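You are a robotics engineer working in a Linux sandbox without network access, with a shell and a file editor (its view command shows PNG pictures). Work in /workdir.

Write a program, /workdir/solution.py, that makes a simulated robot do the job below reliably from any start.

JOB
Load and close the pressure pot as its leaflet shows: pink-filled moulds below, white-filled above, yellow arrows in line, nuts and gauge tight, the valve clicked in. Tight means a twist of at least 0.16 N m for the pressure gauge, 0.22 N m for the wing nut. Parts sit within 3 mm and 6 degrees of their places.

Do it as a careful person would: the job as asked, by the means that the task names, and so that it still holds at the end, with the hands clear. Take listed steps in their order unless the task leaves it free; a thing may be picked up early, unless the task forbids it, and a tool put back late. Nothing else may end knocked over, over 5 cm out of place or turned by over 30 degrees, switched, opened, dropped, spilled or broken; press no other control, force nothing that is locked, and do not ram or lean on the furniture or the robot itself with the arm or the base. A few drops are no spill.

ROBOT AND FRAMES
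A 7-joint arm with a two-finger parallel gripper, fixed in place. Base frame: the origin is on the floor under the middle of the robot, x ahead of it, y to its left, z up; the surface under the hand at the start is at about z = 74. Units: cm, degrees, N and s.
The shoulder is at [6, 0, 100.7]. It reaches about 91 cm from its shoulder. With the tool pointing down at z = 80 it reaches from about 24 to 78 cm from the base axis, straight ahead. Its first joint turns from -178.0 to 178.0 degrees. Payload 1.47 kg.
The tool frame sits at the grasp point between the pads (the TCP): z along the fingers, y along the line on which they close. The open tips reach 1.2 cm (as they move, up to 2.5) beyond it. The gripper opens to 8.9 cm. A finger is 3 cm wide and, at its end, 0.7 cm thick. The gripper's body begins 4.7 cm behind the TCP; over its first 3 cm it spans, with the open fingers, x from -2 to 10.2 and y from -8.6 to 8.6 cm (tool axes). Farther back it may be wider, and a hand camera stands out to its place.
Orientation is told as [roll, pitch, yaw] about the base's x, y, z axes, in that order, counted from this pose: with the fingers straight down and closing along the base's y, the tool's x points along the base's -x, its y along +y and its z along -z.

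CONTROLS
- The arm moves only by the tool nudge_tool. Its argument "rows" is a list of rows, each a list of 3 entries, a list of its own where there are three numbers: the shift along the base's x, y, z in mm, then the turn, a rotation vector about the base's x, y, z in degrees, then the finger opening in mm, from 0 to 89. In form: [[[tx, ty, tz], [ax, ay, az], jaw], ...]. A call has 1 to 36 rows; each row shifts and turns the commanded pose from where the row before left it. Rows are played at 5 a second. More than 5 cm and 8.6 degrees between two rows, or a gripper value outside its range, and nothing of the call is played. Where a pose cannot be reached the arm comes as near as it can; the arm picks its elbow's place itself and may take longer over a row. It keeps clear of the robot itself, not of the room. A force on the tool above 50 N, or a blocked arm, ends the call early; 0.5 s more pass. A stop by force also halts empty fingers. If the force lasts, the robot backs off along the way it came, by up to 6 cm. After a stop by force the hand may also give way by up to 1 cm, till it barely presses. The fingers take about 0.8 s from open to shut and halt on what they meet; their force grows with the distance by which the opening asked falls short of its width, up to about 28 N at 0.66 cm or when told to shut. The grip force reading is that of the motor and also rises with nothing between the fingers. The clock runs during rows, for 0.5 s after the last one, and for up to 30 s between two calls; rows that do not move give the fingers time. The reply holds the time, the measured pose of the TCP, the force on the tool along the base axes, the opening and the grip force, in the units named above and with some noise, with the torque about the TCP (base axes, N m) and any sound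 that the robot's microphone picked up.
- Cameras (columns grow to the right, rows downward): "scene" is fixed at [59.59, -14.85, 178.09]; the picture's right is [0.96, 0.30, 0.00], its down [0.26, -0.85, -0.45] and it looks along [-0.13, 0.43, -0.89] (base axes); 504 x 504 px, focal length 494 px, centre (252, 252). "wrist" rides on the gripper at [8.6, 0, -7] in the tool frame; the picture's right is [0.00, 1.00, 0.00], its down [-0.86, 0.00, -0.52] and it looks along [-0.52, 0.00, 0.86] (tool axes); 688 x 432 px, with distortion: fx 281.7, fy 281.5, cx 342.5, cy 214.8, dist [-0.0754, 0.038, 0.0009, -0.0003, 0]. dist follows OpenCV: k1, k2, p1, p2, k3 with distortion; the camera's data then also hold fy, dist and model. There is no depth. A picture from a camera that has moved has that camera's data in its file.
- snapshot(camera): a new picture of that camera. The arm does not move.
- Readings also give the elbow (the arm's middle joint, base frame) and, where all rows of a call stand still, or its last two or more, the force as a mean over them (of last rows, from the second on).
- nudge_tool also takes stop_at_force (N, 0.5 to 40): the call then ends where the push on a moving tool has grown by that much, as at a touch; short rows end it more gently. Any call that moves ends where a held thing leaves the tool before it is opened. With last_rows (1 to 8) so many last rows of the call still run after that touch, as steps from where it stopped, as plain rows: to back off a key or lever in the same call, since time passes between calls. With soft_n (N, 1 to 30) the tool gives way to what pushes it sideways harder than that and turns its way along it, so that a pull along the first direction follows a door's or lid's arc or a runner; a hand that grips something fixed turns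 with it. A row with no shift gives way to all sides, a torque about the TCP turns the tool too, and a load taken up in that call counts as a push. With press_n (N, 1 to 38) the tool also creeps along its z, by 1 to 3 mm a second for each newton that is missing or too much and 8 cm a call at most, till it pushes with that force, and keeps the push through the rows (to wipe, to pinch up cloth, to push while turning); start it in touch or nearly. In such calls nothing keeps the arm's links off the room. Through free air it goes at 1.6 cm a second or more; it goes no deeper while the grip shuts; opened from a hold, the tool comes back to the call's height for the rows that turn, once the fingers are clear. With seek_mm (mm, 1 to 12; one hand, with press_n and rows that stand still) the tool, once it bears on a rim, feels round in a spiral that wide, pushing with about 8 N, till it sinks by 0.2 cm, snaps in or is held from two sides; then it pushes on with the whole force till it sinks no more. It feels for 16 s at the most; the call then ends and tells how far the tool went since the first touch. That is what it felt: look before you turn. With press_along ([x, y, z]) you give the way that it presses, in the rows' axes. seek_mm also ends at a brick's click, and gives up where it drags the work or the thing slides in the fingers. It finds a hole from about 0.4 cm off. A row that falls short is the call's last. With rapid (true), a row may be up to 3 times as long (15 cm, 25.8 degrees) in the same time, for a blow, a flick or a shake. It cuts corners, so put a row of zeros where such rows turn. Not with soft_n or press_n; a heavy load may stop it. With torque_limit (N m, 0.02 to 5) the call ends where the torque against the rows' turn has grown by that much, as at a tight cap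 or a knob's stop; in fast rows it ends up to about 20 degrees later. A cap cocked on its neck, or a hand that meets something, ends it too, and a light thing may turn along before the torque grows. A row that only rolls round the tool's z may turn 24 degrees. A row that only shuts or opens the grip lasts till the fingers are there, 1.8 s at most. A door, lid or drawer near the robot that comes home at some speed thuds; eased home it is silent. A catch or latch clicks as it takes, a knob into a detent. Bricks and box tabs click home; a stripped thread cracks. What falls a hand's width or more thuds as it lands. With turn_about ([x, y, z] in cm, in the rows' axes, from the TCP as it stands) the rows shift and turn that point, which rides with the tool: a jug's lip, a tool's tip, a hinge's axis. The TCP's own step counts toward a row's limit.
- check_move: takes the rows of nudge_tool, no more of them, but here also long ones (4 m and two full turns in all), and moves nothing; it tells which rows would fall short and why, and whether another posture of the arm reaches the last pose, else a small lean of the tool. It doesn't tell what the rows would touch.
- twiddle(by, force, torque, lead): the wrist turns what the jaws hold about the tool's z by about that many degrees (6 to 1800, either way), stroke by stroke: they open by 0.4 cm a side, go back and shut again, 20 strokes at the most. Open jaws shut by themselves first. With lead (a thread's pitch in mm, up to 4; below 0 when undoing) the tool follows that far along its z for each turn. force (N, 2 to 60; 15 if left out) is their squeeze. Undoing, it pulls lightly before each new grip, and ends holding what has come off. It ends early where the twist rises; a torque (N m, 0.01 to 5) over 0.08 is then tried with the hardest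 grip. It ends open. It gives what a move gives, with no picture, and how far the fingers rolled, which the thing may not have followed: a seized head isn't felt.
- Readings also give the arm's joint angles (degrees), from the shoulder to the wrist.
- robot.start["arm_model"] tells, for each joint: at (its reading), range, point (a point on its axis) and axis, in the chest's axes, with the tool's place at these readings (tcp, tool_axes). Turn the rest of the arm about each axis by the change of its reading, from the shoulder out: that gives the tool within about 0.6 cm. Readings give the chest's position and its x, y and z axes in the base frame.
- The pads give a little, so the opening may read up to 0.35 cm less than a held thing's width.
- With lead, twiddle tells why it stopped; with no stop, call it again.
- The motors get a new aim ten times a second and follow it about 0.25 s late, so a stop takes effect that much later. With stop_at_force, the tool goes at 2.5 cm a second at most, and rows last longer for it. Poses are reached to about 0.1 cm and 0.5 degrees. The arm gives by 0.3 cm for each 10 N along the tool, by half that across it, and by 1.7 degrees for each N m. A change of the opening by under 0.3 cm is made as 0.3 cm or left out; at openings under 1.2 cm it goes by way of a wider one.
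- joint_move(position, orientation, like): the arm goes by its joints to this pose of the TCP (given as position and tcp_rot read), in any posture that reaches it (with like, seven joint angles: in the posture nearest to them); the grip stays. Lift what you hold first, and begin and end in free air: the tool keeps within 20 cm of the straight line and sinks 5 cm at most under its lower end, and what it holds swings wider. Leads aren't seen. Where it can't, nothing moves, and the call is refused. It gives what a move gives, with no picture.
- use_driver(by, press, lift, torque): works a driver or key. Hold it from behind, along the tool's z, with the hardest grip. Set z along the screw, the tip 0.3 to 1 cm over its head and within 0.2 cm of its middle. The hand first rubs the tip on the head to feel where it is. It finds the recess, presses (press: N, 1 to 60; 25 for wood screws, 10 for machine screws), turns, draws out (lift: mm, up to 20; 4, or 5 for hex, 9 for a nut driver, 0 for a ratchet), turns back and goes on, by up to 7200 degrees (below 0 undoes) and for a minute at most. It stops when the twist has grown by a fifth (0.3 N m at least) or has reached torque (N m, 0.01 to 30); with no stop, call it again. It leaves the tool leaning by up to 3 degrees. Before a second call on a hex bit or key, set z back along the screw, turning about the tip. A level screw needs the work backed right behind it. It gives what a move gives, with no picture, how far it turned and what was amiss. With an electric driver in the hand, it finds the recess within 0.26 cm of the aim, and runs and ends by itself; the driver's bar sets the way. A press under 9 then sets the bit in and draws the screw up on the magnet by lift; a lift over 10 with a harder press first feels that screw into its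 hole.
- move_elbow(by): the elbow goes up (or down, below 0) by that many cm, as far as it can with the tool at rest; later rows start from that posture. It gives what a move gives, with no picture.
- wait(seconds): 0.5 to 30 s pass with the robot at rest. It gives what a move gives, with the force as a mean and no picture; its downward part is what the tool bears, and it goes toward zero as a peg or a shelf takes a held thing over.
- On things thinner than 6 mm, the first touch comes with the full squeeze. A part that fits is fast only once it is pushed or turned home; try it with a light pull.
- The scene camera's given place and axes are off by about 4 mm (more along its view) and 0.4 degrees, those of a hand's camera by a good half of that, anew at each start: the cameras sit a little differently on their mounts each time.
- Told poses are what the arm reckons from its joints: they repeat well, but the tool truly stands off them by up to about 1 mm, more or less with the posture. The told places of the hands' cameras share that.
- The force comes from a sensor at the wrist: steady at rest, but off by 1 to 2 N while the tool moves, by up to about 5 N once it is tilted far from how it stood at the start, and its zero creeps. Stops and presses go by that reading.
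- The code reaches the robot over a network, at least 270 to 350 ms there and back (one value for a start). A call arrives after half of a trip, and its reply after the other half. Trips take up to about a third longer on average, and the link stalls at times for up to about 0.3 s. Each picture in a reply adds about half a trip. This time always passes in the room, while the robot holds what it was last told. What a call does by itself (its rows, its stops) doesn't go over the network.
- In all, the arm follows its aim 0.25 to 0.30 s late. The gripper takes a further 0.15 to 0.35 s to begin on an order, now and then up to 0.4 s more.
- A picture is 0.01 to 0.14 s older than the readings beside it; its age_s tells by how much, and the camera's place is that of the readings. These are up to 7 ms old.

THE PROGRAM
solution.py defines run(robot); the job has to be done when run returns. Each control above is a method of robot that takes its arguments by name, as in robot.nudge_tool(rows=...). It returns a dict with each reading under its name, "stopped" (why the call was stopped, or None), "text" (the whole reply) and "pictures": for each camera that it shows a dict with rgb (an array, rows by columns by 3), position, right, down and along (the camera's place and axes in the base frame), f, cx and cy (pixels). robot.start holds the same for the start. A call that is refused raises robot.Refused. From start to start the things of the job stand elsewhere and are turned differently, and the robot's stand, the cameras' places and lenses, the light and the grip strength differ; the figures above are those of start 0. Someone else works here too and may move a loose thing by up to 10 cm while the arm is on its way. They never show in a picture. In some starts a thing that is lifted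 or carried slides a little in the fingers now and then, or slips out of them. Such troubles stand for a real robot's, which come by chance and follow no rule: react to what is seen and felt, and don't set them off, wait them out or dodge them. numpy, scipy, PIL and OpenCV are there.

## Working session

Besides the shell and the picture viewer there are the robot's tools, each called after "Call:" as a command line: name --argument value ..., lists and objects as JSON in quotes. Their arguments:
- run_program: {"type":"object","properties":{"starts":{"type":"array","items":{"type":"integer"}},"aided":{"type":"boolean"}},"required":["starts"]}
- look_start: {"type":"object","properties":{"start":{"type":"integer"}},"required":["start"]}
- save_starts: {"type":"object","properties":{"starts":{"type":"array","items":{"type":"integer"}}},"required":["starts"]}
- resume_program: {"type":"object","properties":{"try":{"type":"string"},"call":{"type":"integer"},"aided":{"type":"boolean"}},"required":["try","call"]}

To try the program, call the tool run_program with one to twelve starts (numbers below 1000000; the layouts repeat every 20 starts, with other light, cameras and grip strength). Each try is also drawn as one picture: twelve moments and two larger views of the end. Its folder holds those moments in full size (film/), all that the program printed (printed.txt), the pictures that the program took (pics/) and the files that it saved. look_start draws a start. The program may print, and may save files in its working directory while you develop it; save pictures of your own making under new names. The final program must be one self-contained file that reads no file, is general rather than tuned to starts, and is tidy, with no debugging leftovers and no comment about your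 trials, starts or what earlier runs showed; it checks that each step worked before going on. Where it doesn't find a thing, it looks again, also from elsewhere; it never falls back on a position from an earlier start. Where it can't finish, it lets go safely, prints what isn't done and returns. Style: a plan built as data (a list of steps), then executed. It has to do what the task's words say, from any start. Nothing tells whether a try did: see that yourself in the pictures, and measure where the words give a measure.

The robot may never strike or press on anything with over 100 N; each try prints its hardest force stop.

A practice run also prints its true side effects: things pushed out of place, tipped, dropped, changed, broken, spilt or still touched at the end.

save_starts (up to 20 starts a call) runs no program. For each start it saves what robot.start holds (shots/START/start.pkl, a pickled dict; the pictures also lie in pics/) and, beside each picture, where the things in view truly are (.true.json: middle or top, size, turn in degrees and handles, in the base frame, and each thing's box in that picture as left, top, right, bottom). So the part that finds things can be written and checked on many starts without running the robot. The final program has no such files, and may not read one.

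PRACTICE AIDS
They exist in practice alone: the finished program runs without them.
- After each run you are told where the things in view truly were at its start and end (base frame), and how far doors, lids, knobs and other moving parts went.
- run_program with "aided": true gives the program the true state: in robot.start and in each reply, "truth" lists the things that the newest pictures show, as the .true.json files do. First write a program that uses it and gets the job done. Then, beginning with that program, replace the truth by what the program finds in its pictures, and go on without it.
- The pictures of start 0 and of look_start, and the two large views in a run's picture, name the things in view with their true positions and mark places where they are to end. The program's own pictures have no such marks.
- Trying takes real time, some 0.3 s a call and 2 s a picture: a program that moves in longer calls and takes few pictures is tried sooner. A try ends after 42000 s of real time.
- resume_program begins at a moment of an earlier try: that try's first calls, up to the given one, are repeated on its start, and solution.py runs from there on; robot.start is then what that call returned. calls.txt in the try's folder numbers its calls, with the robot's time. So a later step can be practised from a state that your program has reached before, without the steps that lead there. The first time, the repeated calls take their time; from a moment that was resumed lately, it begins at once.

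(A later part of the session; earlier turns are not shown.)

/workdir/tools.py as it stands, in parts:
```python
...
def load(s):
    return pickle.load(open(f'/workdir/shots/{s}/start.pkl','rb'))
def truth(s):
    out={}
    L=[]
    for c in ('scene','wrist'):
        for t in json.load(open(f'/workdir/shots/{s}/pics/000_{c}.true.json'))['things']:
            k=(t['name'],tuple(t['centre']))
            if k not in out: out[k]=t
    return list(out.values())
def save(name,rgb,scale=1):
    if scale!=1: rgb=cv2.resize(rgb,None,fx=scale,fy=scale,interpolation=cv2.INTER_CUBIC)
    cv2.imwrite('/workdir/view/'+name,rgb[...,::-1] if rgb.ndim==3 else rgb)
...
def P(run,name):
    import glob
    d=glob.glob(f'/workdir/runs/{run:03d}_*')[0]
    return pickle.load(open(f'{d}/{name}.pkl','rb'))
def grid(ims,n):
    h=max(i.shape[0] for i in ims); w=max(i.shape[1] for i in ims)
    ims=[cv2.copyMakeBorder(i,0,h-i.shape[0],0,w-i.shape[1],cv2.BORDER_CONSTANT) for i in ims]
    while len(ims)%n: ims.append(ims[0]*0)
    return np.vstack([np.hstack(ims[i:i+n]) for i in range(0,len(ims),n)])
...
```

```bash
cd /workdir; cat dev/x_kin.py; cat dev/geo_fit.py; sed -n '/^def run/,$p' solution.py
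```

```text
class Kin:
    def __init__(s,start):
        m=start['arm_model']; C=np.array(start['chest axes']).T; c=np.array(start['chest position'])
        s.at=np.array(m['at']); s.lim=np.array(m['range'])
        s.pt=np.array(m['point'])@C.T+c; ax=np.array(m['axis'])@C.T; s.ax=ax/np.linalg.norm(ax,axis=1)[:,None]
        s.tcp=C@m['tcp']+c; s.R=Rot.from_matrix(C@np.array(m['tool_axes']).T).as_matrix()
    def fk(s,q):
        q=np.atleast_2d(q); n=len(q); R=np.tile(np.eye(3),(n,1,1)); t=np.zeros((n,3)); P=[];Ax=[]
        for i in range(7):
            P.append(R@s.pt[i]+t); Ax.append(R@s.ax[i])
            Ri=Rot.from_rotvec(np.radians(q[:,i]-s.at[i])[:,None]*s.ax[i]).as_matrix()
            t=t+np.einsum('nij,nj->ni',R,s.pt[i]-Ri@s.pt[i]); R=R@Ri
        return R@s.tcp+t,R@s.R,np.stack(P,1),np.stack(Ax,1)
    def ik(s,p,R,it=60):
        p=np.atleast_2d(p); R=R.reshape(-1,3,3); n=len(p)
        w=p-R[:,:,2]*24.7-s.pt[0]; az=np.degrees(np.arctan2(w[:,1],w[:,0]))
        q=np.tile([0,20,0,80,0,60,0.],(n,1)); q[:,0]=az
        _,R1,_,_=s.fk(q); 
        sw=np.cross(R[:,:,2],R1[:,:,2]); an=np.arccos(np.clip((R[:,:,2]*R1[:,:,2]).sum(1),-1,1))
        x=Rot.from_rotvec(sw/np.maximum(np.linalg.norm(sw,axis=1),1e-9)[:,None]*an[:,None]).apply(R[:,:,0])
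        q[:,6]=np.degrees(np.arctan2((x*R1[:,:,1]).sum(1),(x*R1[:,:,0]).sum(1)))
        for k in range(it):
            t,Rt,P,Ax=s.fk(q)
            e=np.hstack([p-t,20*Rot.from_matrix(R@Rt.transpose(0,2,1)).as_rotvec()])
            J=np.concatenate([np.cross(Ax,t[:,None]-P),20*Ax],2).transpose(0,2,1); J[:,:,2]=0
            d=np.einsum('nji,nj->ni',J,np.linalg.solve(J@J.transpose(0,2,1)+np.eye(6)*1.0,e[...,None])[...,0])
            d=np.degrees(d); d*=np.minimum(1,20/np.maximum(np.abs(d).max(1),1e-9))[:,None]
            q+=d; q[:,6]=(q[:,6]+180)%360-180; q[:,3]=np.maximum(q[:,3],-3)
        return q,np.linalg.norm(e,axis=1)
import sys; sys.path.insert(0,'/workdir')
from tools import *
from scipy.spatial.transform import Rotation as Rot
from scipy.optimize import least_squares
from scipy.ndimage import map_coordinates, gaussian_filter
CH={'blue':(-1,0,1),'yellow':(.5,.5,-1),'light':(1/3,1/3,1/3),'dark':(-1/3,-1/3,-1/3),'mag':(.5,-1,.5),'red':(1,-1,0),'nblue':(1,0,-1)}
def corr(p,h):
    q=dict(p); A=np.array([p['right'],p['down'],p['along']]).T
    A=Rot.from_matrix(A).as_matrix()
    q['position']=np.array(p['position'])+A@h[:3]; A=A@Rot.from_rotvec(np.radians(h[3:6])).as_matrix()
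    q['right'],q['down'],q['along']=A.T; return q
def circ(x,y,r,n=24,inn=False):
    a=np.arange(n)*2*np.pi/n; N=np.c_[np.cos(a),np.sin(a)]; return np.array([x,y])+r*N,(-N if inn else N)
def poly(V,k=10):
    V=np.array(V,float); P=[];N=[]
    for a,b in zip(V,np.roll(V,-1,0)):
        t=np.linspace(.15,.85,k)[:,None]; d=(b-a)/np.linalg.norm(b-a); P.append(a+t*(b-a)); N.append(np.tile([d[1],-d[0]],(k,1)))
    return np.vstack(P),np.vstack(N)
def sup(x,y,a,b,e,n=40,inn=False,off=0):
    t=(np.arange(n)+.5)*2*np.pi/n; d=np.c_[a**.5*np.cos(t),b**.5*np.sin(t)]
    r=(np.abs(d[:,0]/a)**e+np.abs(d[:,1]/b)**e)**(-1/e); P=d*r[:,None]
    N=np.sign(P)*np.abs(P/[a,b])**(e-1)/[a,b]; N/=np.linalg.norm(N,axis=1)[:,None]
    return P+[x,y]+off*N,(-N if inn else N)
def pts(model,g,pic):
    out=[]
    for (x,y,yaw),cs in model(g):
        ex,ey=dirs(yaw)
        for (Pt,N),z0,z1,ch in cs:
            X=np.array([x,y,0])+Pt[:,:1]*ex+Pt[:,1:]*ey; Nn=N[:,:1]*ex+N[:,1:]*ey
            f=((pic['position']-X)*Nn).sum(1)>0
            X[:,2]=74+np.where(f,z0,z1); out.append((X,Nn,ch))
    return out
def fit(model,g,free,pics,ranges=(6,4,3,2,2),draw=None):
    g=dict(g)
    H=lambda g:np.array([g[f'h{i}'] for i in range(6)])
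    for rng in ranges:
        obs=[]
        for p in pics:
            q=corr(p,H(g)); o=[]
            dark=cv2.dilate(cv2.morphologyEx((cv2.blur(p['rgb'],(5,5)).max(2)<45).astype(np.uint8),cv2.MORPH_OPEN,np.ones((15,15))),np.ones((13,13))); dark[:245]=0; dark[400:]=1
            for X,N,ch in pts(model,g,q):
                im=gaussian_filter(p['rgb'].astype(float)@np.array(CH[ch]),.6)
                uv=proj(q,X); T=np.cross([0,0,1],N); tt=proj(q,X+.01*T)-uv; n=np.c_[tt[:,1],-tt[:,0]]; n/=np.linalg.norm(n,axis=1)[:,None]
                n*=np.sign(((proj(q,X+.01*N)-uv)*n).sum(1))[:,None]
                s=np.arange(-rng-1,rng+1.01,.25); S=uv[:,None]+s[None,:,None]*n[:,None]; t2=np.c_[-n[:,1],n[:,0]][:,None]
                v=sum(map_coordinates(im,[(S+k*t2)[...,1],(S+k*t2)[...,0]],order=1) for k in (-1,0,1))/3
                d=v[:,:-8]-v[:,8:]; k=d.argmax(1); ok=(k>0)&(k<d.shape[1]-1)&(d.max(1)>8)&(uv[:,0]>8)&(uv[:,0]<680)&(uv[:,1]>8)&(uv[:,1]<424)&((X-q['position'])@q['along']>3)
                ok&=dark[np.clip(uv[:,1],0,431).astype(int),np.clip(uv[:,0],0,687).astype(int)]==0
                o.append((uv+s[4:-4][k][:,None]*n,n,ok))
            obs.append(o)
        def res(x):
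            gg=dict(g); gg.update(zip(free,x)); r=[]
            for p,o in zip(pics,obs):
                q=corr(p,H(gg))
                for (X,N,ch),(e,n,ok) in zip(pts(model,gg,q),o): r.append(((proj(q,X)-e)*n).sum(1)[ok])
            return np.concatenate(r+[(x-x0)*.5])
        x0=np.array([g[k] for k in free],float)
        s=least_squares(res,x0,loss='cauchy',f_scale=max(.5,rng/5),diff_step=None,max_nfev=15); g.update(zip(free,s.x))
    print('n',len(s.fun),'med',np.median(np.abs(s.fun)).round(3)); print({k:round(float(g[k]),3) for k in free})
    if draw:
        ims=[]
        for p,o in zip(pics,obs):
            q=corr(p,H(g)); im=np.clip(p['rgb']*1.4,0,255).astype(np.uint8)
            for (X,N,ch),(e,n,ok) in zip(pts(model,g,q),o):
                for u,k in zip(proj(q,X),ok):
                    if np.abs(u).max()<2000: cv2.circle(im,tuple(np.round(u).astype(int).tolist()),0,(0,255,0) if k else (255,0,0),-1)
            ims.append(im)
        save(draw,grid(ims,2))
    return g
def base(g):
    c=[(poly([(-g['bx0'],-g['by']),(g['bx1'],-g['by']),(g['bx1'],g['by']),(-g['bx0'],g['by'])]),0,g['bz'],'blue'),
       (poly([(g['ta0'],-g['taw']),(g['ta1'],0),(g['ta0'],g['taw'])],5),g['bz'],g['bz'],'yellow'),
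       (circ(0,0,g['dr'],48),g['bz'],g['dz'],'nblue')]
    for s in (1,-1):
        c+=[(sup(s*g['mx'],0,g['ma'],g['mb'],g['me'],off=g['mt']),g['dz'],g['mz'],'dark'),(sup(s*g['mx'],0,g['ma'],g['mb'],g['me'],inn=True),g['dz'],g['mz'],'dark')]
        for t in (1,-1): c+=[(circ(s*g['sx'],t*g['sy'],g['so'],12),g['dz'],g['sz'],'dark'),(circ(s*g['sx'],t*g['sy'],g['si'],12,True),g['dz'],g['sz'],'dark')]
    return [((g['x'],g['y'],g['yaw']),c)]
def lid(g):
    c=[(poly([(-g['lx'],-g['ly']),(g['lx'],-g['ly']),(g['lx'],g['ly']),(-g['lx'],g['ly'])]),0,g['lz'],'blue'),
       (poly([(g['la0'],-g['law']),(g['la1'],0),(g['la0'],g['law'])],5),g['lz'],g['lz'],'yellow'),
       (circ(0,0,g['kr']),g['lz'],g['kz'],'nblue')]
    for s in (1,-1):
        c+=[(circ(0,s*g['py'],g['pr']),g['pz'],g['pz'],'yellow'),(circ(0,s*g['py'],g['pi' if s>0 else 'pi2'],12,True),g['pz'],g['pz'],'yellow')]
        for t in (1,-1): c+=[(circ(s*g['hx'],t*g['hy'],g['hr'],12,True),0,g['lz'],'blue')]
    return [((g['x2'],g['y2'],g['yaw2']),c)]
def shelf(g):
    c=[(circ(0,0,g['fr'],48),g['fz0'],g['fz'],'blue'),(circ(0,0,g['fk']),g['fz'],g['fkz'],'dark')]
    for s in (1,-1):
        c+=[(sup(s*g['fmx'],0,g['fma'],g['fmb'],g['fme'],off=g['fmt']),g['fz'],g['fmz'],'dark'),(sup(s*g['fmx'],0,g['fma'],g['fmb'],g['fme'],inn=True),g['fz'],g['fmz'],'dark')]
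    return [((g['x3'],g['y3'],g['yaw3']),c)]
if __name__=='__main__':
    h={f'h{i}':0 for i in range(6)}
    gb=dict(x=47.38,y=48.88,yaw=45,bx0=8,bx1=9.2,by=9.2,bz=.7,ta0=7.7,ta1=9.2,taw=2.2,dr=7,dz=1.2,mx=3.4,ma=2.1,mb=4.3,me=3.5,mt=.25,mz=1.5,sx=1.65,sy=5.8,so=.78,si=.48,sz=1.6)
    gl=dict(x2=50.1,y2=17,yaw2=134,lx=8,ly=9.2,lz=.5,la0=6.5,la1=8,law=2.2,kr=1.1,kz=2.9,py=4.6,pr=.95,pz=1.9,pi=.42,pi2=.42,hx=5.8,hy=7.9,hr=.47)
    pb=[P(5,'base0'),P(5,'base1'),P(5,'base2'),P(3,'base1')]; pl=[P(5,'lid0'),P(5,'lid1'),P(3,'lid0'),P(3,'lid1')]
    g=fit(base,{**h,**gb},list(h)+['x','y','yaw'],pb,(6,4))
    g=fit(base,g,list(h)+[k for k in gb if k not in('by','bx0','bx1')],pb,(3,2,2),draw='a.png')
    g=fit(lid,{**g,**gl},['x2','y2','yaw2','hx','hy','py','lz'],pl,(8,6))
    g=fit(lid,g,list(gl),pl,(4,3,2),draw='b.png')
    gs=dict(x3=17.4,y3=48.1,yaw3=44,fr=6.6,fz0=3,fz=3.4,fk=.6,fkz=5.8,fmx=3.2,fma=2.1,fmb=4.3,fme=3.5,fmt=.25,fmz=3.7)
    ps=[P(5,'shelf0'),P(5,'shelf1'),P(3,'shelf0'),P(3,'shelf1')]
    g=fit(shelf,{**g,**gs},list(gs),ps,(5,4,3,2,2),draw='c.png')
    pickle.dump(g,open('/workdir/dev/g0.pkl','wb'))
def run(robot):
    a=A(robot); a.jaw=0
    roll=lambda d,n,j:[[[0,0,0],[0,0,d],j]]*n
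    def tru(n):
        for cam in ('scene','wrist'):
            o=robot.snapshot(camera=cam); a.n=getattr(a,'n',0)+1
            t=[t for t in o['truth'] if n in t['name']]
            if t: a.say(t[0]['name'],t[0]['centre'],t[0]['yaw'],t[0]['tilt']); return t[0]
    t=tru('valve'); off=np.array([.05,-.1,0]); c=np.array(t['centre'])+off
    n=dirs(t['yaw']-90)[0]
    Q=Rz(64)@Rot.from_rotvec(np.cross(n,Z)*np.pi/2).as_matrix(); R2=Q@a.R
    bx,bY=dirs(45.3); L=np.array([47.5,48.82,74])+off
    p2=L+4.6*bY+Z*(11.3+1.95)+Q@(a.p-c)
    a.travel(p2+Z*.8,R2,98); a.snap('v_over'); t=tru('valve')
    a.down(1.8); a.snap('v_on'); tru('valve')
    a.raw(roll(0,3,0),press_n=8,seek_mm=3,press_along=[0,0,-1]); tru('valve')
    a.raw(roll(0,15,0),press_n=20,press_along=[0,0,-1]); tru('valve')
    a.raw(roll(0,15,0),press_n=35,press_along=[0,0,-1]); tru('valve'); a.snap('v_in')
    a.go(a.cp+Z*1.2,step=.1,stop_at_force=3)
    a.grip(35); a.go(a.cp-R2[:,2]*3+Z*2); tru('valve'); tru('lid')
    c=np.array([62.65,42.7,74]); R=ori(215); p=c+Z*(2.2+2.36)
    a.travel(p+Z*3,R,97); a.grip(58); a.snap('g_pre'); a.go(p); a.grip(0); a.go(p+Z*2); a.snap('g_held')
    R=ori(135.3); p=L-4.6*bY+Z*(11.3+2.2+2.36)
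    a.travel(p+Z*.8,R,97); a.snap('g_over'); tru('gauge'); a.down(2); tru('gauge')
    a.raw(roll(0,3,0),press_n=6,seek_mm=3); tru('gauge'); a.snap('g_on')
    a.go(a.cp,ori(135.3)); a.grip(52); tru('gauge')
    a.call('twiddle',by=1800,force=15,torque=.22,lead=1.0); tru('gauge')
    a.call('twiddle',by=1800,force=15,torque=.22,lead=1.0); tru('gauge'); a.snap('g_in')
```

```bash
cd /workdir; cat > /tmp/v.py <<'E'
import sys; sys.path.insert(0,'/workdir')
from tools import *
ims=[np.clip(P(12,n)['rgb']*1.3,0,255).astype(np.uint8) for n in ['v_over','v_on','v_in','g_pre','g_held','g_over','g_on','g_in']]
save('a.png',grid(ims,2))
E
python3 /tmp/v.py; tail -5 runs/012_start0/log.txt | cut -c1-700; cat runs/012_start0/printed.txt | tail
```

```text
[0.6, 0.0, 65.1] 155.3
pressure gauge [50.7, 45.4, 86.2] 23.0 2
45 twiddle 748.3 [50.77,45.46,90.47]  F[0.1,0.0,0.4] T[-0.05,0.02,0.0] w0.0/22.5 ['fingers rolled: 84.0','strokes: 2','stopped: the grip shut on nothing']
[-0.4, -0.6, 143.5] 81.8
pressure gauge [50.7, 45.4, 86.2] -72.0 2
```

View /workdir/view/a.png

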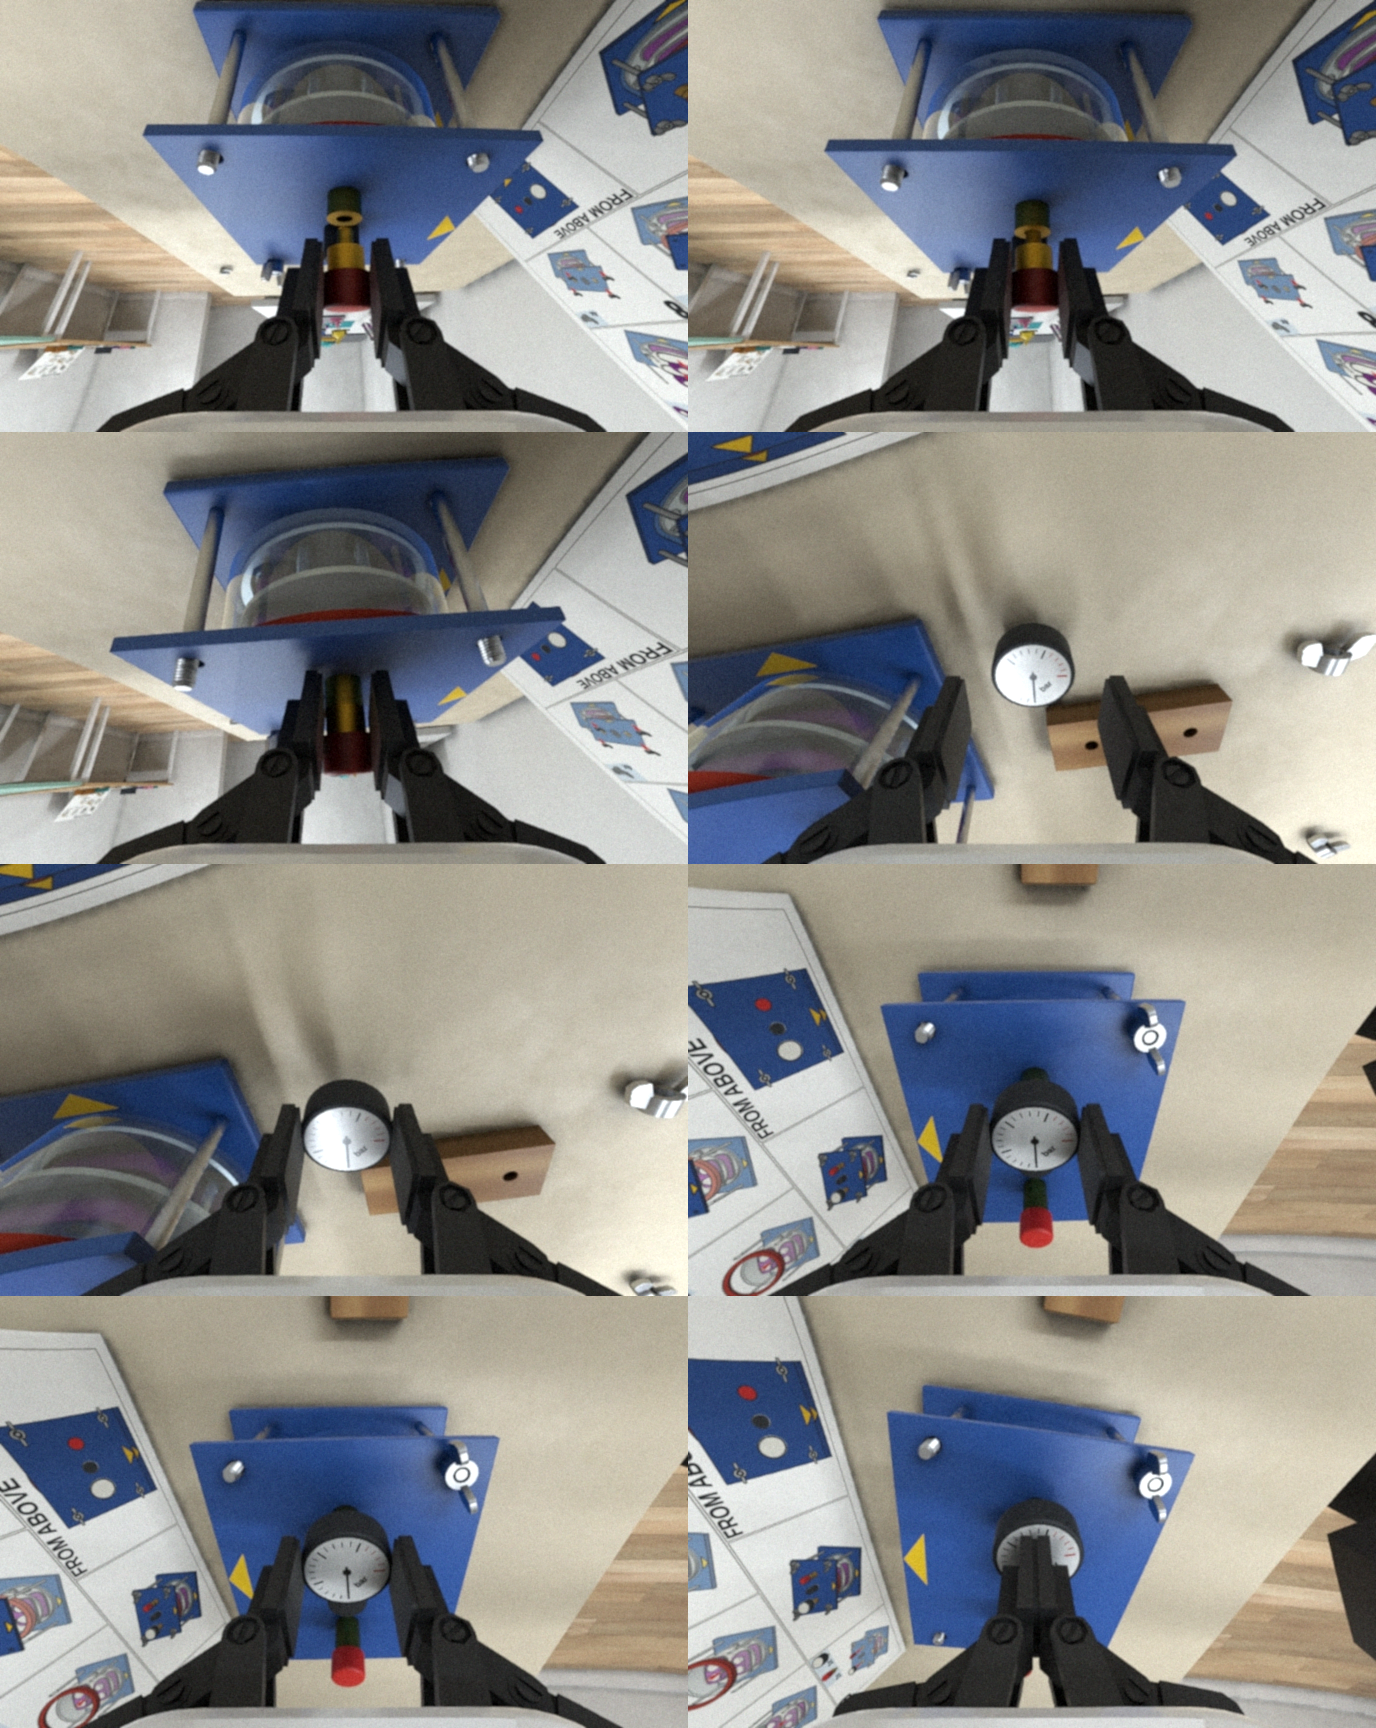

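View /workdir/runs/012_start0/film.png

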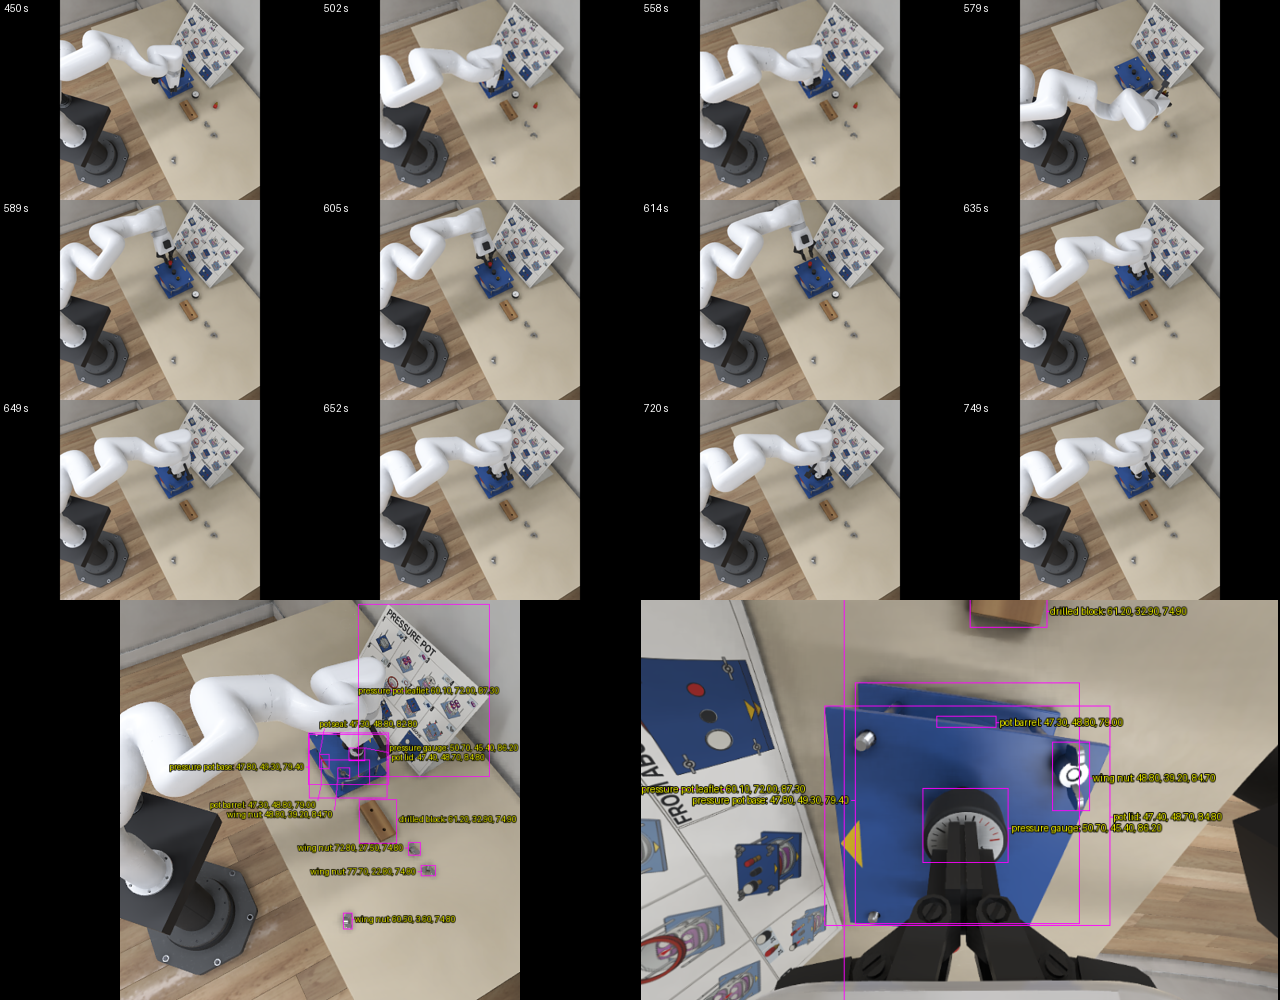

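```bash
cd /workdir; cat > /tmp/v.py <<'E'
import sys; sys.path.insert(0,'/workdir')
from tools import *
names=set()
for s in range(20):
    T=truth(s); names|={t['name'] for t in T}
    b=[t for t in T if 'base' in t['name']][0]; l=[t for t in T if 'leaf' in t['name']][0]
    st=load(s)
    c=np.array(b['centre']); r=[np.hypot(t['centre'][0]-6,t['centre'][1]) for t in T if 'leaf' not in t['name']]
    az=[np.degrees(np.arctan2(t['centre'][1],t['centre'][0]-6)) for t in T if 'leaf' not in t['name']]
    print(s,len(T),'base',b['centre'],b['yaw'],'r%.0f az%.0f'%(np.hypot(c[0]-6,c[1]),np.degrees(np.arctan2(c[1],c[0]-6))),'leaf',l['centre'],l['yaw'],'r %.0f..%.0f az %.0f..%.0f'%(min(r),max(r),min(az),max(az)),st['position'],st['chest position'][2])
print(names)
ims=[load(s)['pictures']['scene']['rgb'] for s in (1,2,3,5,8,13)]
save('a.png',grid(ims,3))
E
python3 /tmp/v.py
```

```text
Traceback (most recent call last):
  File "/tmp/v.py", line 6, in <module>
    b=[t for t in T if 'base' in t['name']][0]; l=[t for t in T if 'leaf' in t['name']][0]
                                                  ~~~~~~~~~~~~~~~~~~~~~~~~~~~~~~~~~~~~~^^^
IndexError: list index out of range
```

View /workdir/view/a.png

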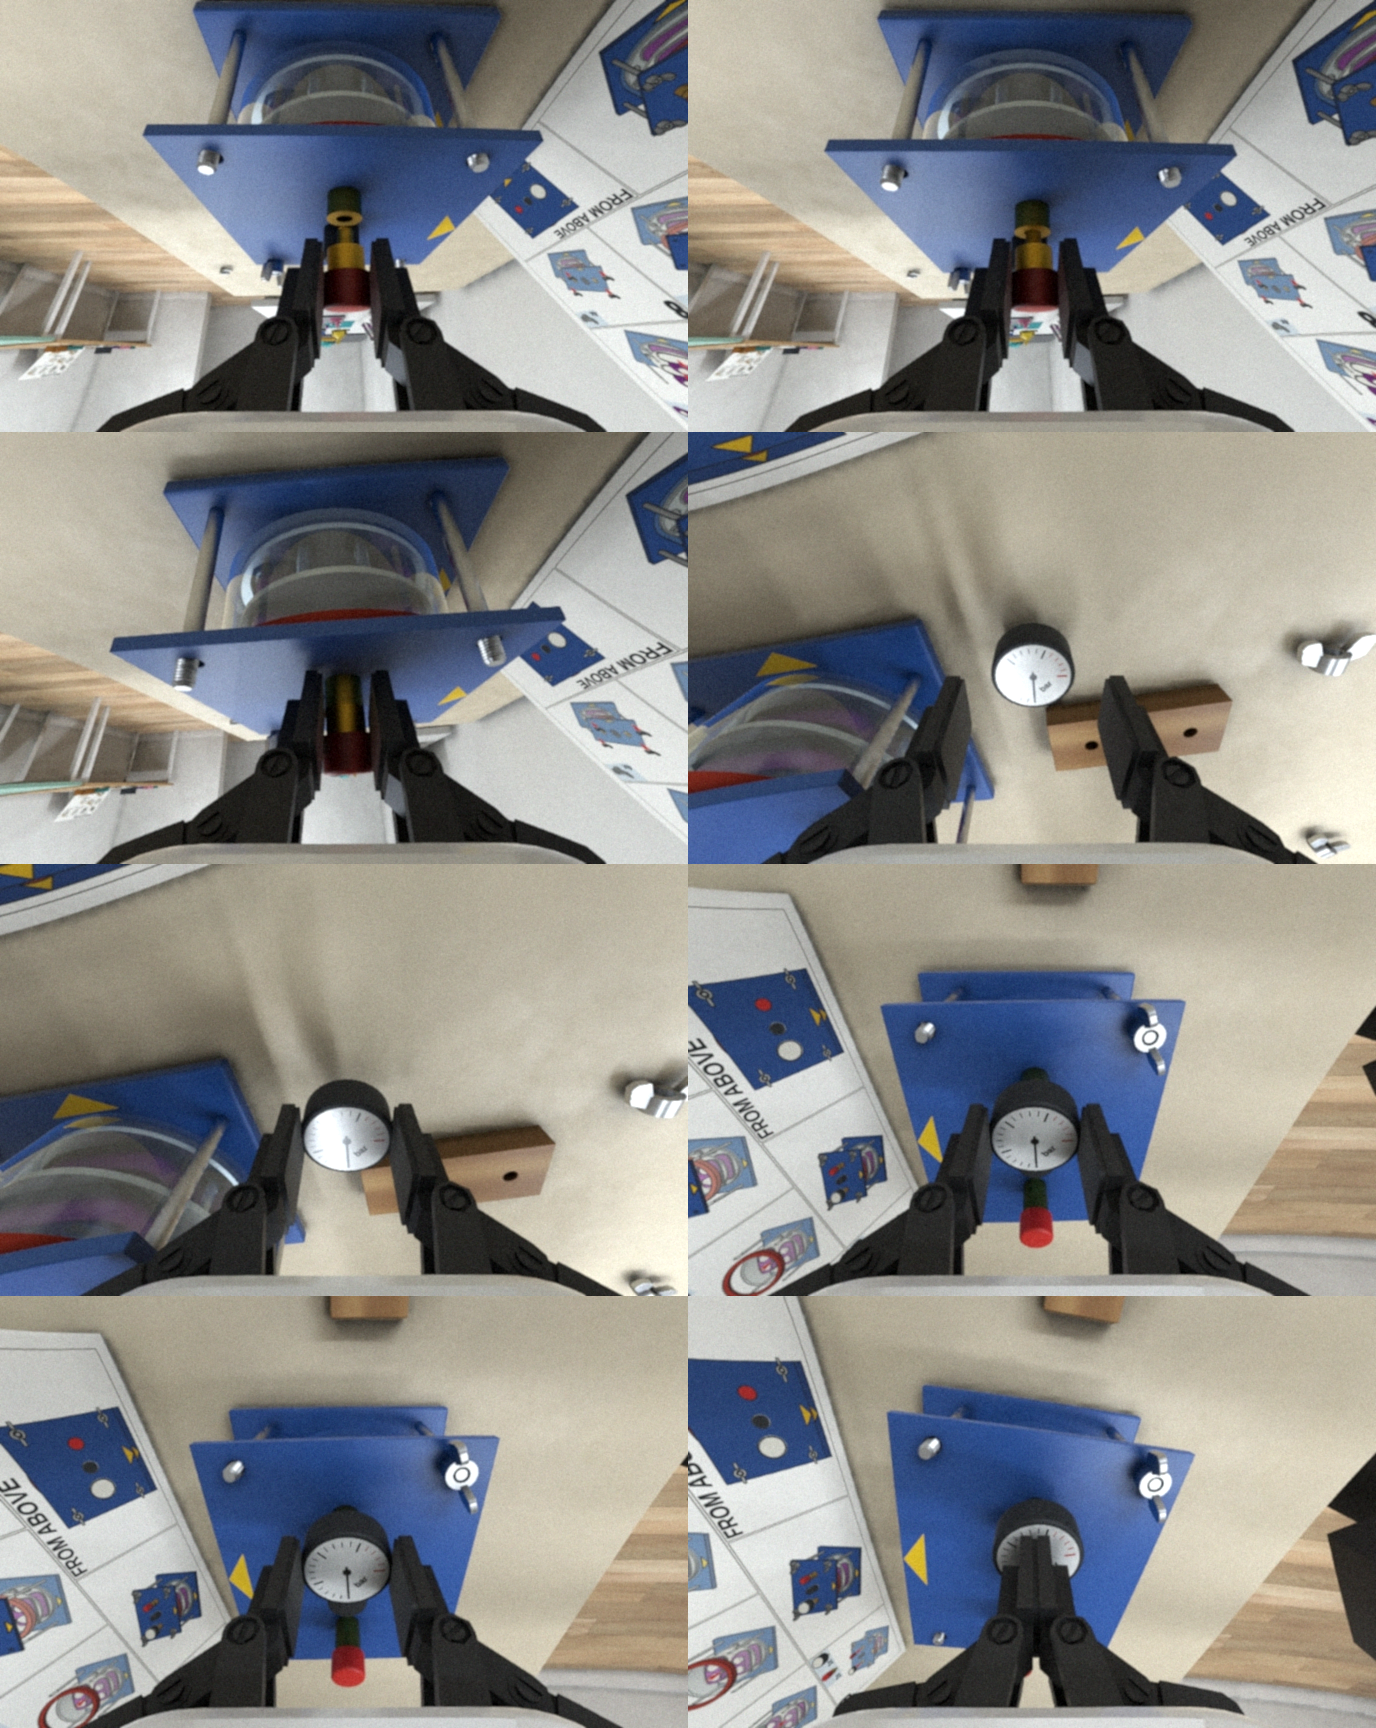

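```bash
cd /workdir; rm -f view/*.png; cat > /tmp/v.py <<'E'
import sys; sys.path.insert(0,'/workdir')
from tools import *
names=set()
for s in range(20):
    T=truth(s); names|={t['name'] for t in T}
    b=[t for t in T if 'base' in t['name']][0]; l=([t for t in T if 'leaf' in t['name']]+[dict(centre=0,yaw=0)])[0]
    st=load(s)
    c=np.array(b['centre']); r=[np.hypot(t['centre'][0]-6,t['centre'][1]) for t in T if 'leaf' not in t['name']]
    az=[np.degrees(np.arctan2(t['centre'][1],t['centre'][0]-6)) for t in T if 'leaf' not in t['name']]
    print(s,len(T),b['centre'],b['yaw'],'r%.0f az%.0f'%(np.hypot(c[0]-6,c[1]),np.degrees(np.arctan2(c[1],c[0]-6))),'L',l['centre'],l['yaw'],'r %.0f..%.0f az %.0f..%.0f'%(min(r),max(r),min(az),max(az)),st['position'],st['chest position'][2])
print(names)
ims=[load(s)['pictures']['scene']['rgb'] for s in (1,2,3,5,8,13)]
save('a.png',grid(ims,3))
E
python3 /tmp/v.py
```

```text
0 16 [47.8, 49.3, 79.4] 135.0 r65 az50 L 0 0 r 38..81 az -3..82 [36.48, 28.47, 109.66] 100.7
1 16 [55.6, 19.4, 79.4] -101.0 r53 az21 L 0 0 r 30..75 az -28..59 [39.18, 0.36, 109.84] 100.69
2 15 [50.6, 35.3, 79.4] -50.0 r57 az38 L 0 0 r 30..84 az -13..80 [36.33, 14.59, 112.61] 100.72
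3 15 [49.1, 43.3, 79.4] -52.0 r61 az45 L 0 0 r 33..75 az -13..87 [16.32, 37.14, 106.34] 100.7
4 15 [58.7, 19.3, 79.4] -24.0 r56 az20 L 0 0 r 33..79 az -39..54 [41.49, 31.24, 110.5] 100.69
5 15 [41.9, 40.9, 79.4] -55.0 r54 az49 L 0 0 r 29..67 az -0..92 [10.07, 48.52, 102.37] 100.7
6 16 [42.7, 49.8, 79.4] -45.0 r62 az54 L 0 0 r 40..75 az 4..90 [43.26, 31.21, 102.93] 100.69
7 15 [59.7, 41.8, 79.4] 40.0 r68 az38 L 0 0 r 39..83 az -5..79 [36.96, 30.52, 109.3] 100.7
8 15 [48.5, 47.0, 79.4] -128.0 r63 az48 L 0 0 r 36..77 az -6..86 [41.73, -5.59, 107.27] 100.7
9 15 [46.3, 39.2, 79.4] -45.0 r56 az44 L 0 0 r 34..84 az -4..90 [38.3, -8.18, 108.97] 100.7
10 16 [42.5, 45.5, 79.4] -45.0 r58 az51 L 0 0 r 36..73 az 4..93 [40.28, 22.74, 105.84] 100.7
11 16 [44.6, 44.1, 79.4] 22.0 r59 az49 L 0 0 r 34..82 az -4..82 [40.06, 17.19, 105.88] 100.71
12 16 [40.0, 47.6, 79.4] -141.0 r58 az54 L 0 0 r 31..73 az -5..90 [17.86, 41.04, 103.45] 100.69
13 15 [52.3, 46.8, 79.4] -49.0 r66 az45 L 0 0 r 39..77 az -2..78 [13.31, 46.09, 105.98] 100.69
14 15 [50.6, 42.9, 79.4] -39.0 r62 az44 L 0 0 r 39..80 az -5..87 [16.39, 43.26, 113.2] 100.69
15 15 [50.0, 42.5, 79.4] -43.0 r61 az44 L 0 0 r 40..75 az -2..85 [36.28, 14.67, 113.11] 100.7
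16 16 [43.6, 49.9, 79.4] -51.0 r62 az53 L 0 0 r 35..74 az 3..93 [30.75, 34.64, 103.85] 100.71
17 16 [56.0, 19.6, 79.4] 172.0 r54 az21 L 0 0 r 32..83 az -34..56 [45.07, 0.02, 111.48] 100.69
18 15 [43.2, 38.8, 79.4] -43.0 r54 az46 L 0 0 r 30..69 az -1..95 [41.31, 0.15, 113.31] 100.69
19 15 [42.8, 42.4, 79.4] -41.0 r56 az49 L 0 0 r 30..71 az 1..95 [23.92, 31.43, 111.19] 100.69
{'pot lid', 'pot seal', 'white-filled mould', 'wing nut', 'pressure gauge', 'pressure pot base', 'pot barrel', 'pot shelf', 'drilled block', 'pink-filled mould', 'air valve'}
```

View /workdir/view/a.png

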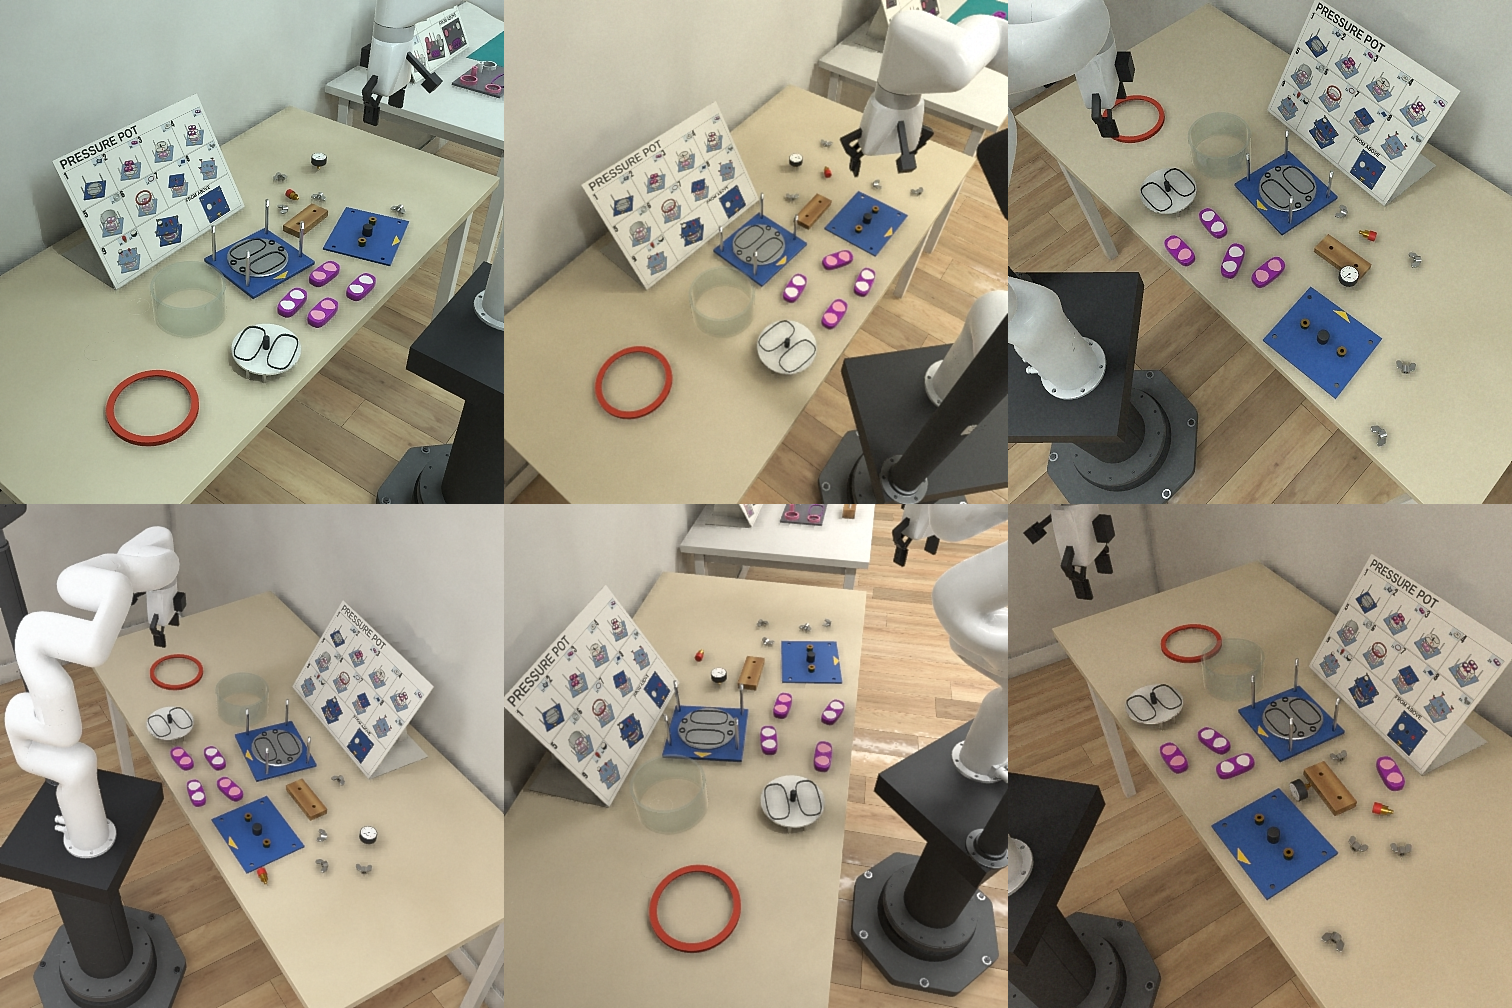

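```bash
cd /workdir; head -c 900 runs/012_start0/calls.txt; echo; tail -3 runs/012_start0/calls.txt | cut -c1-300; ls runs/012_start0/pics | head -8; cat runs/012_start0/pics/$(ls runs/012_start0/pics | grep json | head -1) | head -c 700; echo; ls runs/003*/ runs/005*/ | tr '\n' ' '; du -sh runs; df -h /workdir | tail -1; python3 -c "
import json;print(json.load(open('shots/13/pics/000_scene.true.json'))['things'][:2])"
```

```text
1 5.6 s joint_move
2 7.2 s nudge_tool
3 8.8 s nudge_tool
4 9.9 s nudge_tool
5 10.9 s nudge_tool
6 11.9 s nudge_tool
7 12.2 s snapshot
8 13.4 s nudge_tool
9 14.4 s nudge_tool
10 15.5 s nudge_tool
11 17.6 s nudge_tool
12 18.6 s nudge_tool
13 18.9 s snapshot
14 20.6 s nudge_tool
15 23.3 s joint_move
16 25.1 s nudge_tool
17 26.2 s nudge_tool
18 27.2 s nudge_tool
19 28.3 s nudge_tool
20 28.5 s snapshot
21 32.3 s nudge_tool
22 33.8 s nudge_tool
23 35.1 s nudge_tool
24 35.4 s snapshot
25 35.8 s snapshot
26 37.5 s nudge_tool
27 40.6 s joint_move
28 42.3 s nudge_tool
29 43.7 s nudge_tool
30 44.7 s nudge_tool
31 45.7 s nudge_tool
32 46.8 s nudge_tool
33 47.0 s snapshot
34 48.2 s nudge_tool
35 49.2 s nudge_tool
36 50.2 s nudge_tool
37 52.2 s nudge_tool
38 53.4 s nudge_tool
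39 53.7 s snapshot
40 55.5 s nudge_tool
41 58.5 s joint_move
42 60.1 s nudge_tool
43 61.2 s nudge_tool
44 62.2 s nudge_tool
45 
380 748.3 s twiddle
381 748.6 s snapshot
382 749.0 s snapshot
388_scene.json
388_scene.png
391_wrist.json
391_wrist.png
392_scene.json
392_scene.png
394_wrist.json
394_wrist.png
{"position": [59.59, -14.85, 178.09], "right": [0.9553, 0.2957, 0.0], "down": [0.2644, -0.8542, -0.4478], "along": [-0.1324, 0.4278, -0.8941], "f": 493.5, "cx": 252.0, "cy": 252.0, "age_s": 0.1}
runs/003_start0/: barrel0.pkl base0.pkl base1.pkl block0.pkl calls.txt film film.png gauge0.pkl leaf.pkl leaf0.pkl leaf1.pkl leaf2.pkl leaf3.pkl leaf4.pkl leaf5.pkl lid0.pkl lid1.pkl mould0.pkl nut0.pkl nut1.pkl nut2.pkl pics printed.txt seal0.pkl shelf0.pkl shelf1.pkl solution.py valve0.pkl  runs/005_start0/: base0.pkl base1.pkl base2.pkl calls.txt film film.png g_front0.pkl g_front20.pkl g_front38.pkl g_front55.pkl g_front70.pkl g_front89.pkl g_side.pkl g_side0.pkl g_side38.pkl gauge0.pkl lid0.pkl lid1.pkl log.txt nut0.pkl nut1.pkl nut2.pkl nut3.pkl pics printed.txt seal0.pkl shelf0.pkl shelf1.pkl shelf2.pkl solution.py valve0.pkl w0.pkl w38.pkl 191M	runs
/dev/vda        252G  1.6G   80G   2% /
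[{'name': 'pressure pot base', 'centre': [52.3, 46.8, 79.4], 'size': [18.4, 17.2, 10.8], 'yaw': -49.0, 'tilt': 0, 'foot_top_z': [74.0, 84.8], 'box': [230, 154, 337, 259]}, {'name': 'pot shelf', 'centre': [20.9, 44.9, 76.9], 'size': [13.2, 13.2, 5.8], 'yaw': -44.0, 'tilt': 0, 'foot_top_z': [74.0, 79.8], 'box': [117, 180, 175, 226]}]
```

```bash
cd /workdir; cat > /tmp/v.py <<'E'
import sys; sys.path.insert(0,'/workdir')
from tools import *
st=load(0); m=st['arm_model']
for k in m: print(k,m[k])
print({k:v for k,v in st['pictures']['wrist'].items() if k!='rgb'})
print(st.get('text','')[:100])
for s in (0,13,18):
  for t in truth(s):
    if any(k in t['name'] for k in ('gauge','valve','block','mould')) : print(s,t['name'][:14],t['centre'],t['size'],t['yaw'],t['tilt'])
E
python3 /tmp/v.py; cat dev/lg.sh
```

```text
at [41.25, -11.66, 1.61, 108.04, 0.33, 83.64, -137.14]
range [[-175.0, 175.0], [-116.0, 118.0], [-175.0, 175.0], [-3.0, 181.0], [-175.0, 175.0], [-95.0, 178.0], [-175.0, 175.0]]
point [[6.0, 0.0, 0.0], [6.0, 0.0, 0.0], [1.55, -3.9, 28.7], [5.32, -0.4, 29.76], [30.9, 23.33, 33.65], [30.9, 23.33, 33.65], [36.47, 28.49, 23.95]]
axis [[0.0, 0.0, 1.0], [-0.6593, 0.7519, 0.0], [-0.1519, -0.1332, 0.9794], [-0.6797, 0.7335, -0.0057], [0.7294, 0.675, -0.1112], [-0.6793, 0.7339, 0.0], [-0.0003, -0.0003, -1.0]]
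slides [False, False, False, False, False, False, False]
tcp [36.47, 28.49, 8.97]
tool_axes [[-1.0, 0.0014, 0.0003], [0.0014, 1.0, -0.0003], [-0.0003, -0.0003, -1.0]]
{'position': array([ 27.97,  28.42, 116.61]), 'right': array([ 1.6e-03,  1.0e+00, -8.0e-04]), 'down': array([ 0.8562, -0.0009,  0.5168]), 'along': array([ 0.5168, -0.0016, -0.8562]), 'f': 281.7, 'cx': 342.5, 'cy': 214.8, 'fy': 281.5, 'dist': array([-0.0754,  0.038 ,  0.0009, -0.0003,  0.    ]), 'model': 'radial', 'age_s': 0.111}
t: 0.0
position: [36.48, 28.47, 109.66]
tcp_rot: [0.0, 0.0, -0.1]
ft_force: [0.0, 0.0, 0.0]
ft_torqu
0 pink-filled mo [23.3, 36.2, 74.8] [8.3, 3.9, 1.6] -40.0 0
0 pink-filled mo [40.7, 33.2, 74.8] [8.3, 3.9, 1.6] 52.0 0
0 white-filled m [34.1, 26.1, 74.8] [8.3, 3.9, 1.6] -42.0 0
0 white-filled m [34.3, 39.7, 74.8] [8.3, 3.9, 1.6] -16.0 0
0 pressure gauge [62.6, 42.8, 75.8] [4.2, 4.2, 3.7] -6.0 0
0 air valve [75.5, 40.7, 75.1] [2.2, 2.2, 3.9] -19.0 91
0 drilled block [61.2, 32.9, 74.9] [12.0, 5.0, 1.8] -45.0 0
13 pink-filled mo [29.4, 31.2, 74.8] [8.3, 3.9, 1.6] -46.0 0
13 pink-filled mo [74.8, 35.0, 74.8] [8.3, 3.9, 1.6] -65.0 0
13 white-filled m [42.8, 31.2, 74.8] [8.3, 3.9, 1.6] 39.0 0
13 white-filled m [36.6, 37.6, 74.8] [8.3, 3.9, 1.6] -32.0 0
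13 pressure gauge [57.5, 26.8, 76.1] [4.2, 4.2, 3.7] 130.0 92
13 air valve [73.5, 25.1, 75.1] [2.2, 2.2, 3.9] -107.0 91
18 pink-filled mo [1.4, 50.6, 74.8] [8.3, 3.9, 1.6] 29.0 0
18 pink-filled mo [60.6, 32.6, 74.8] [8.3, 3.9, 1.6] -116.0 0
18 white-filled m [29.5, 18.5, 74.8] [8.3, 3.9, 1.6] -46.0 0
18 white-filled m [36.1, 25.3, 74.8] [8.3, 3.9, 1.6] -67.0 0
18 pressure gauge [55.4, 24.5, 76.7] [4.2, 4.2, 3.7] -45.0 0
18 air valve [62.7, 8.0, 75.1] [2.2, 2.2, 3.9] -148.0 91
#!/bin/bash
sed -E 's/"stopped in row ([0-9]+): the force on the tool changed by as much as was asked[^"]*"/STOP\1/; s/wing nut/N/g; s/, /,/g' /workdir/runs/$1*/log.txt
```

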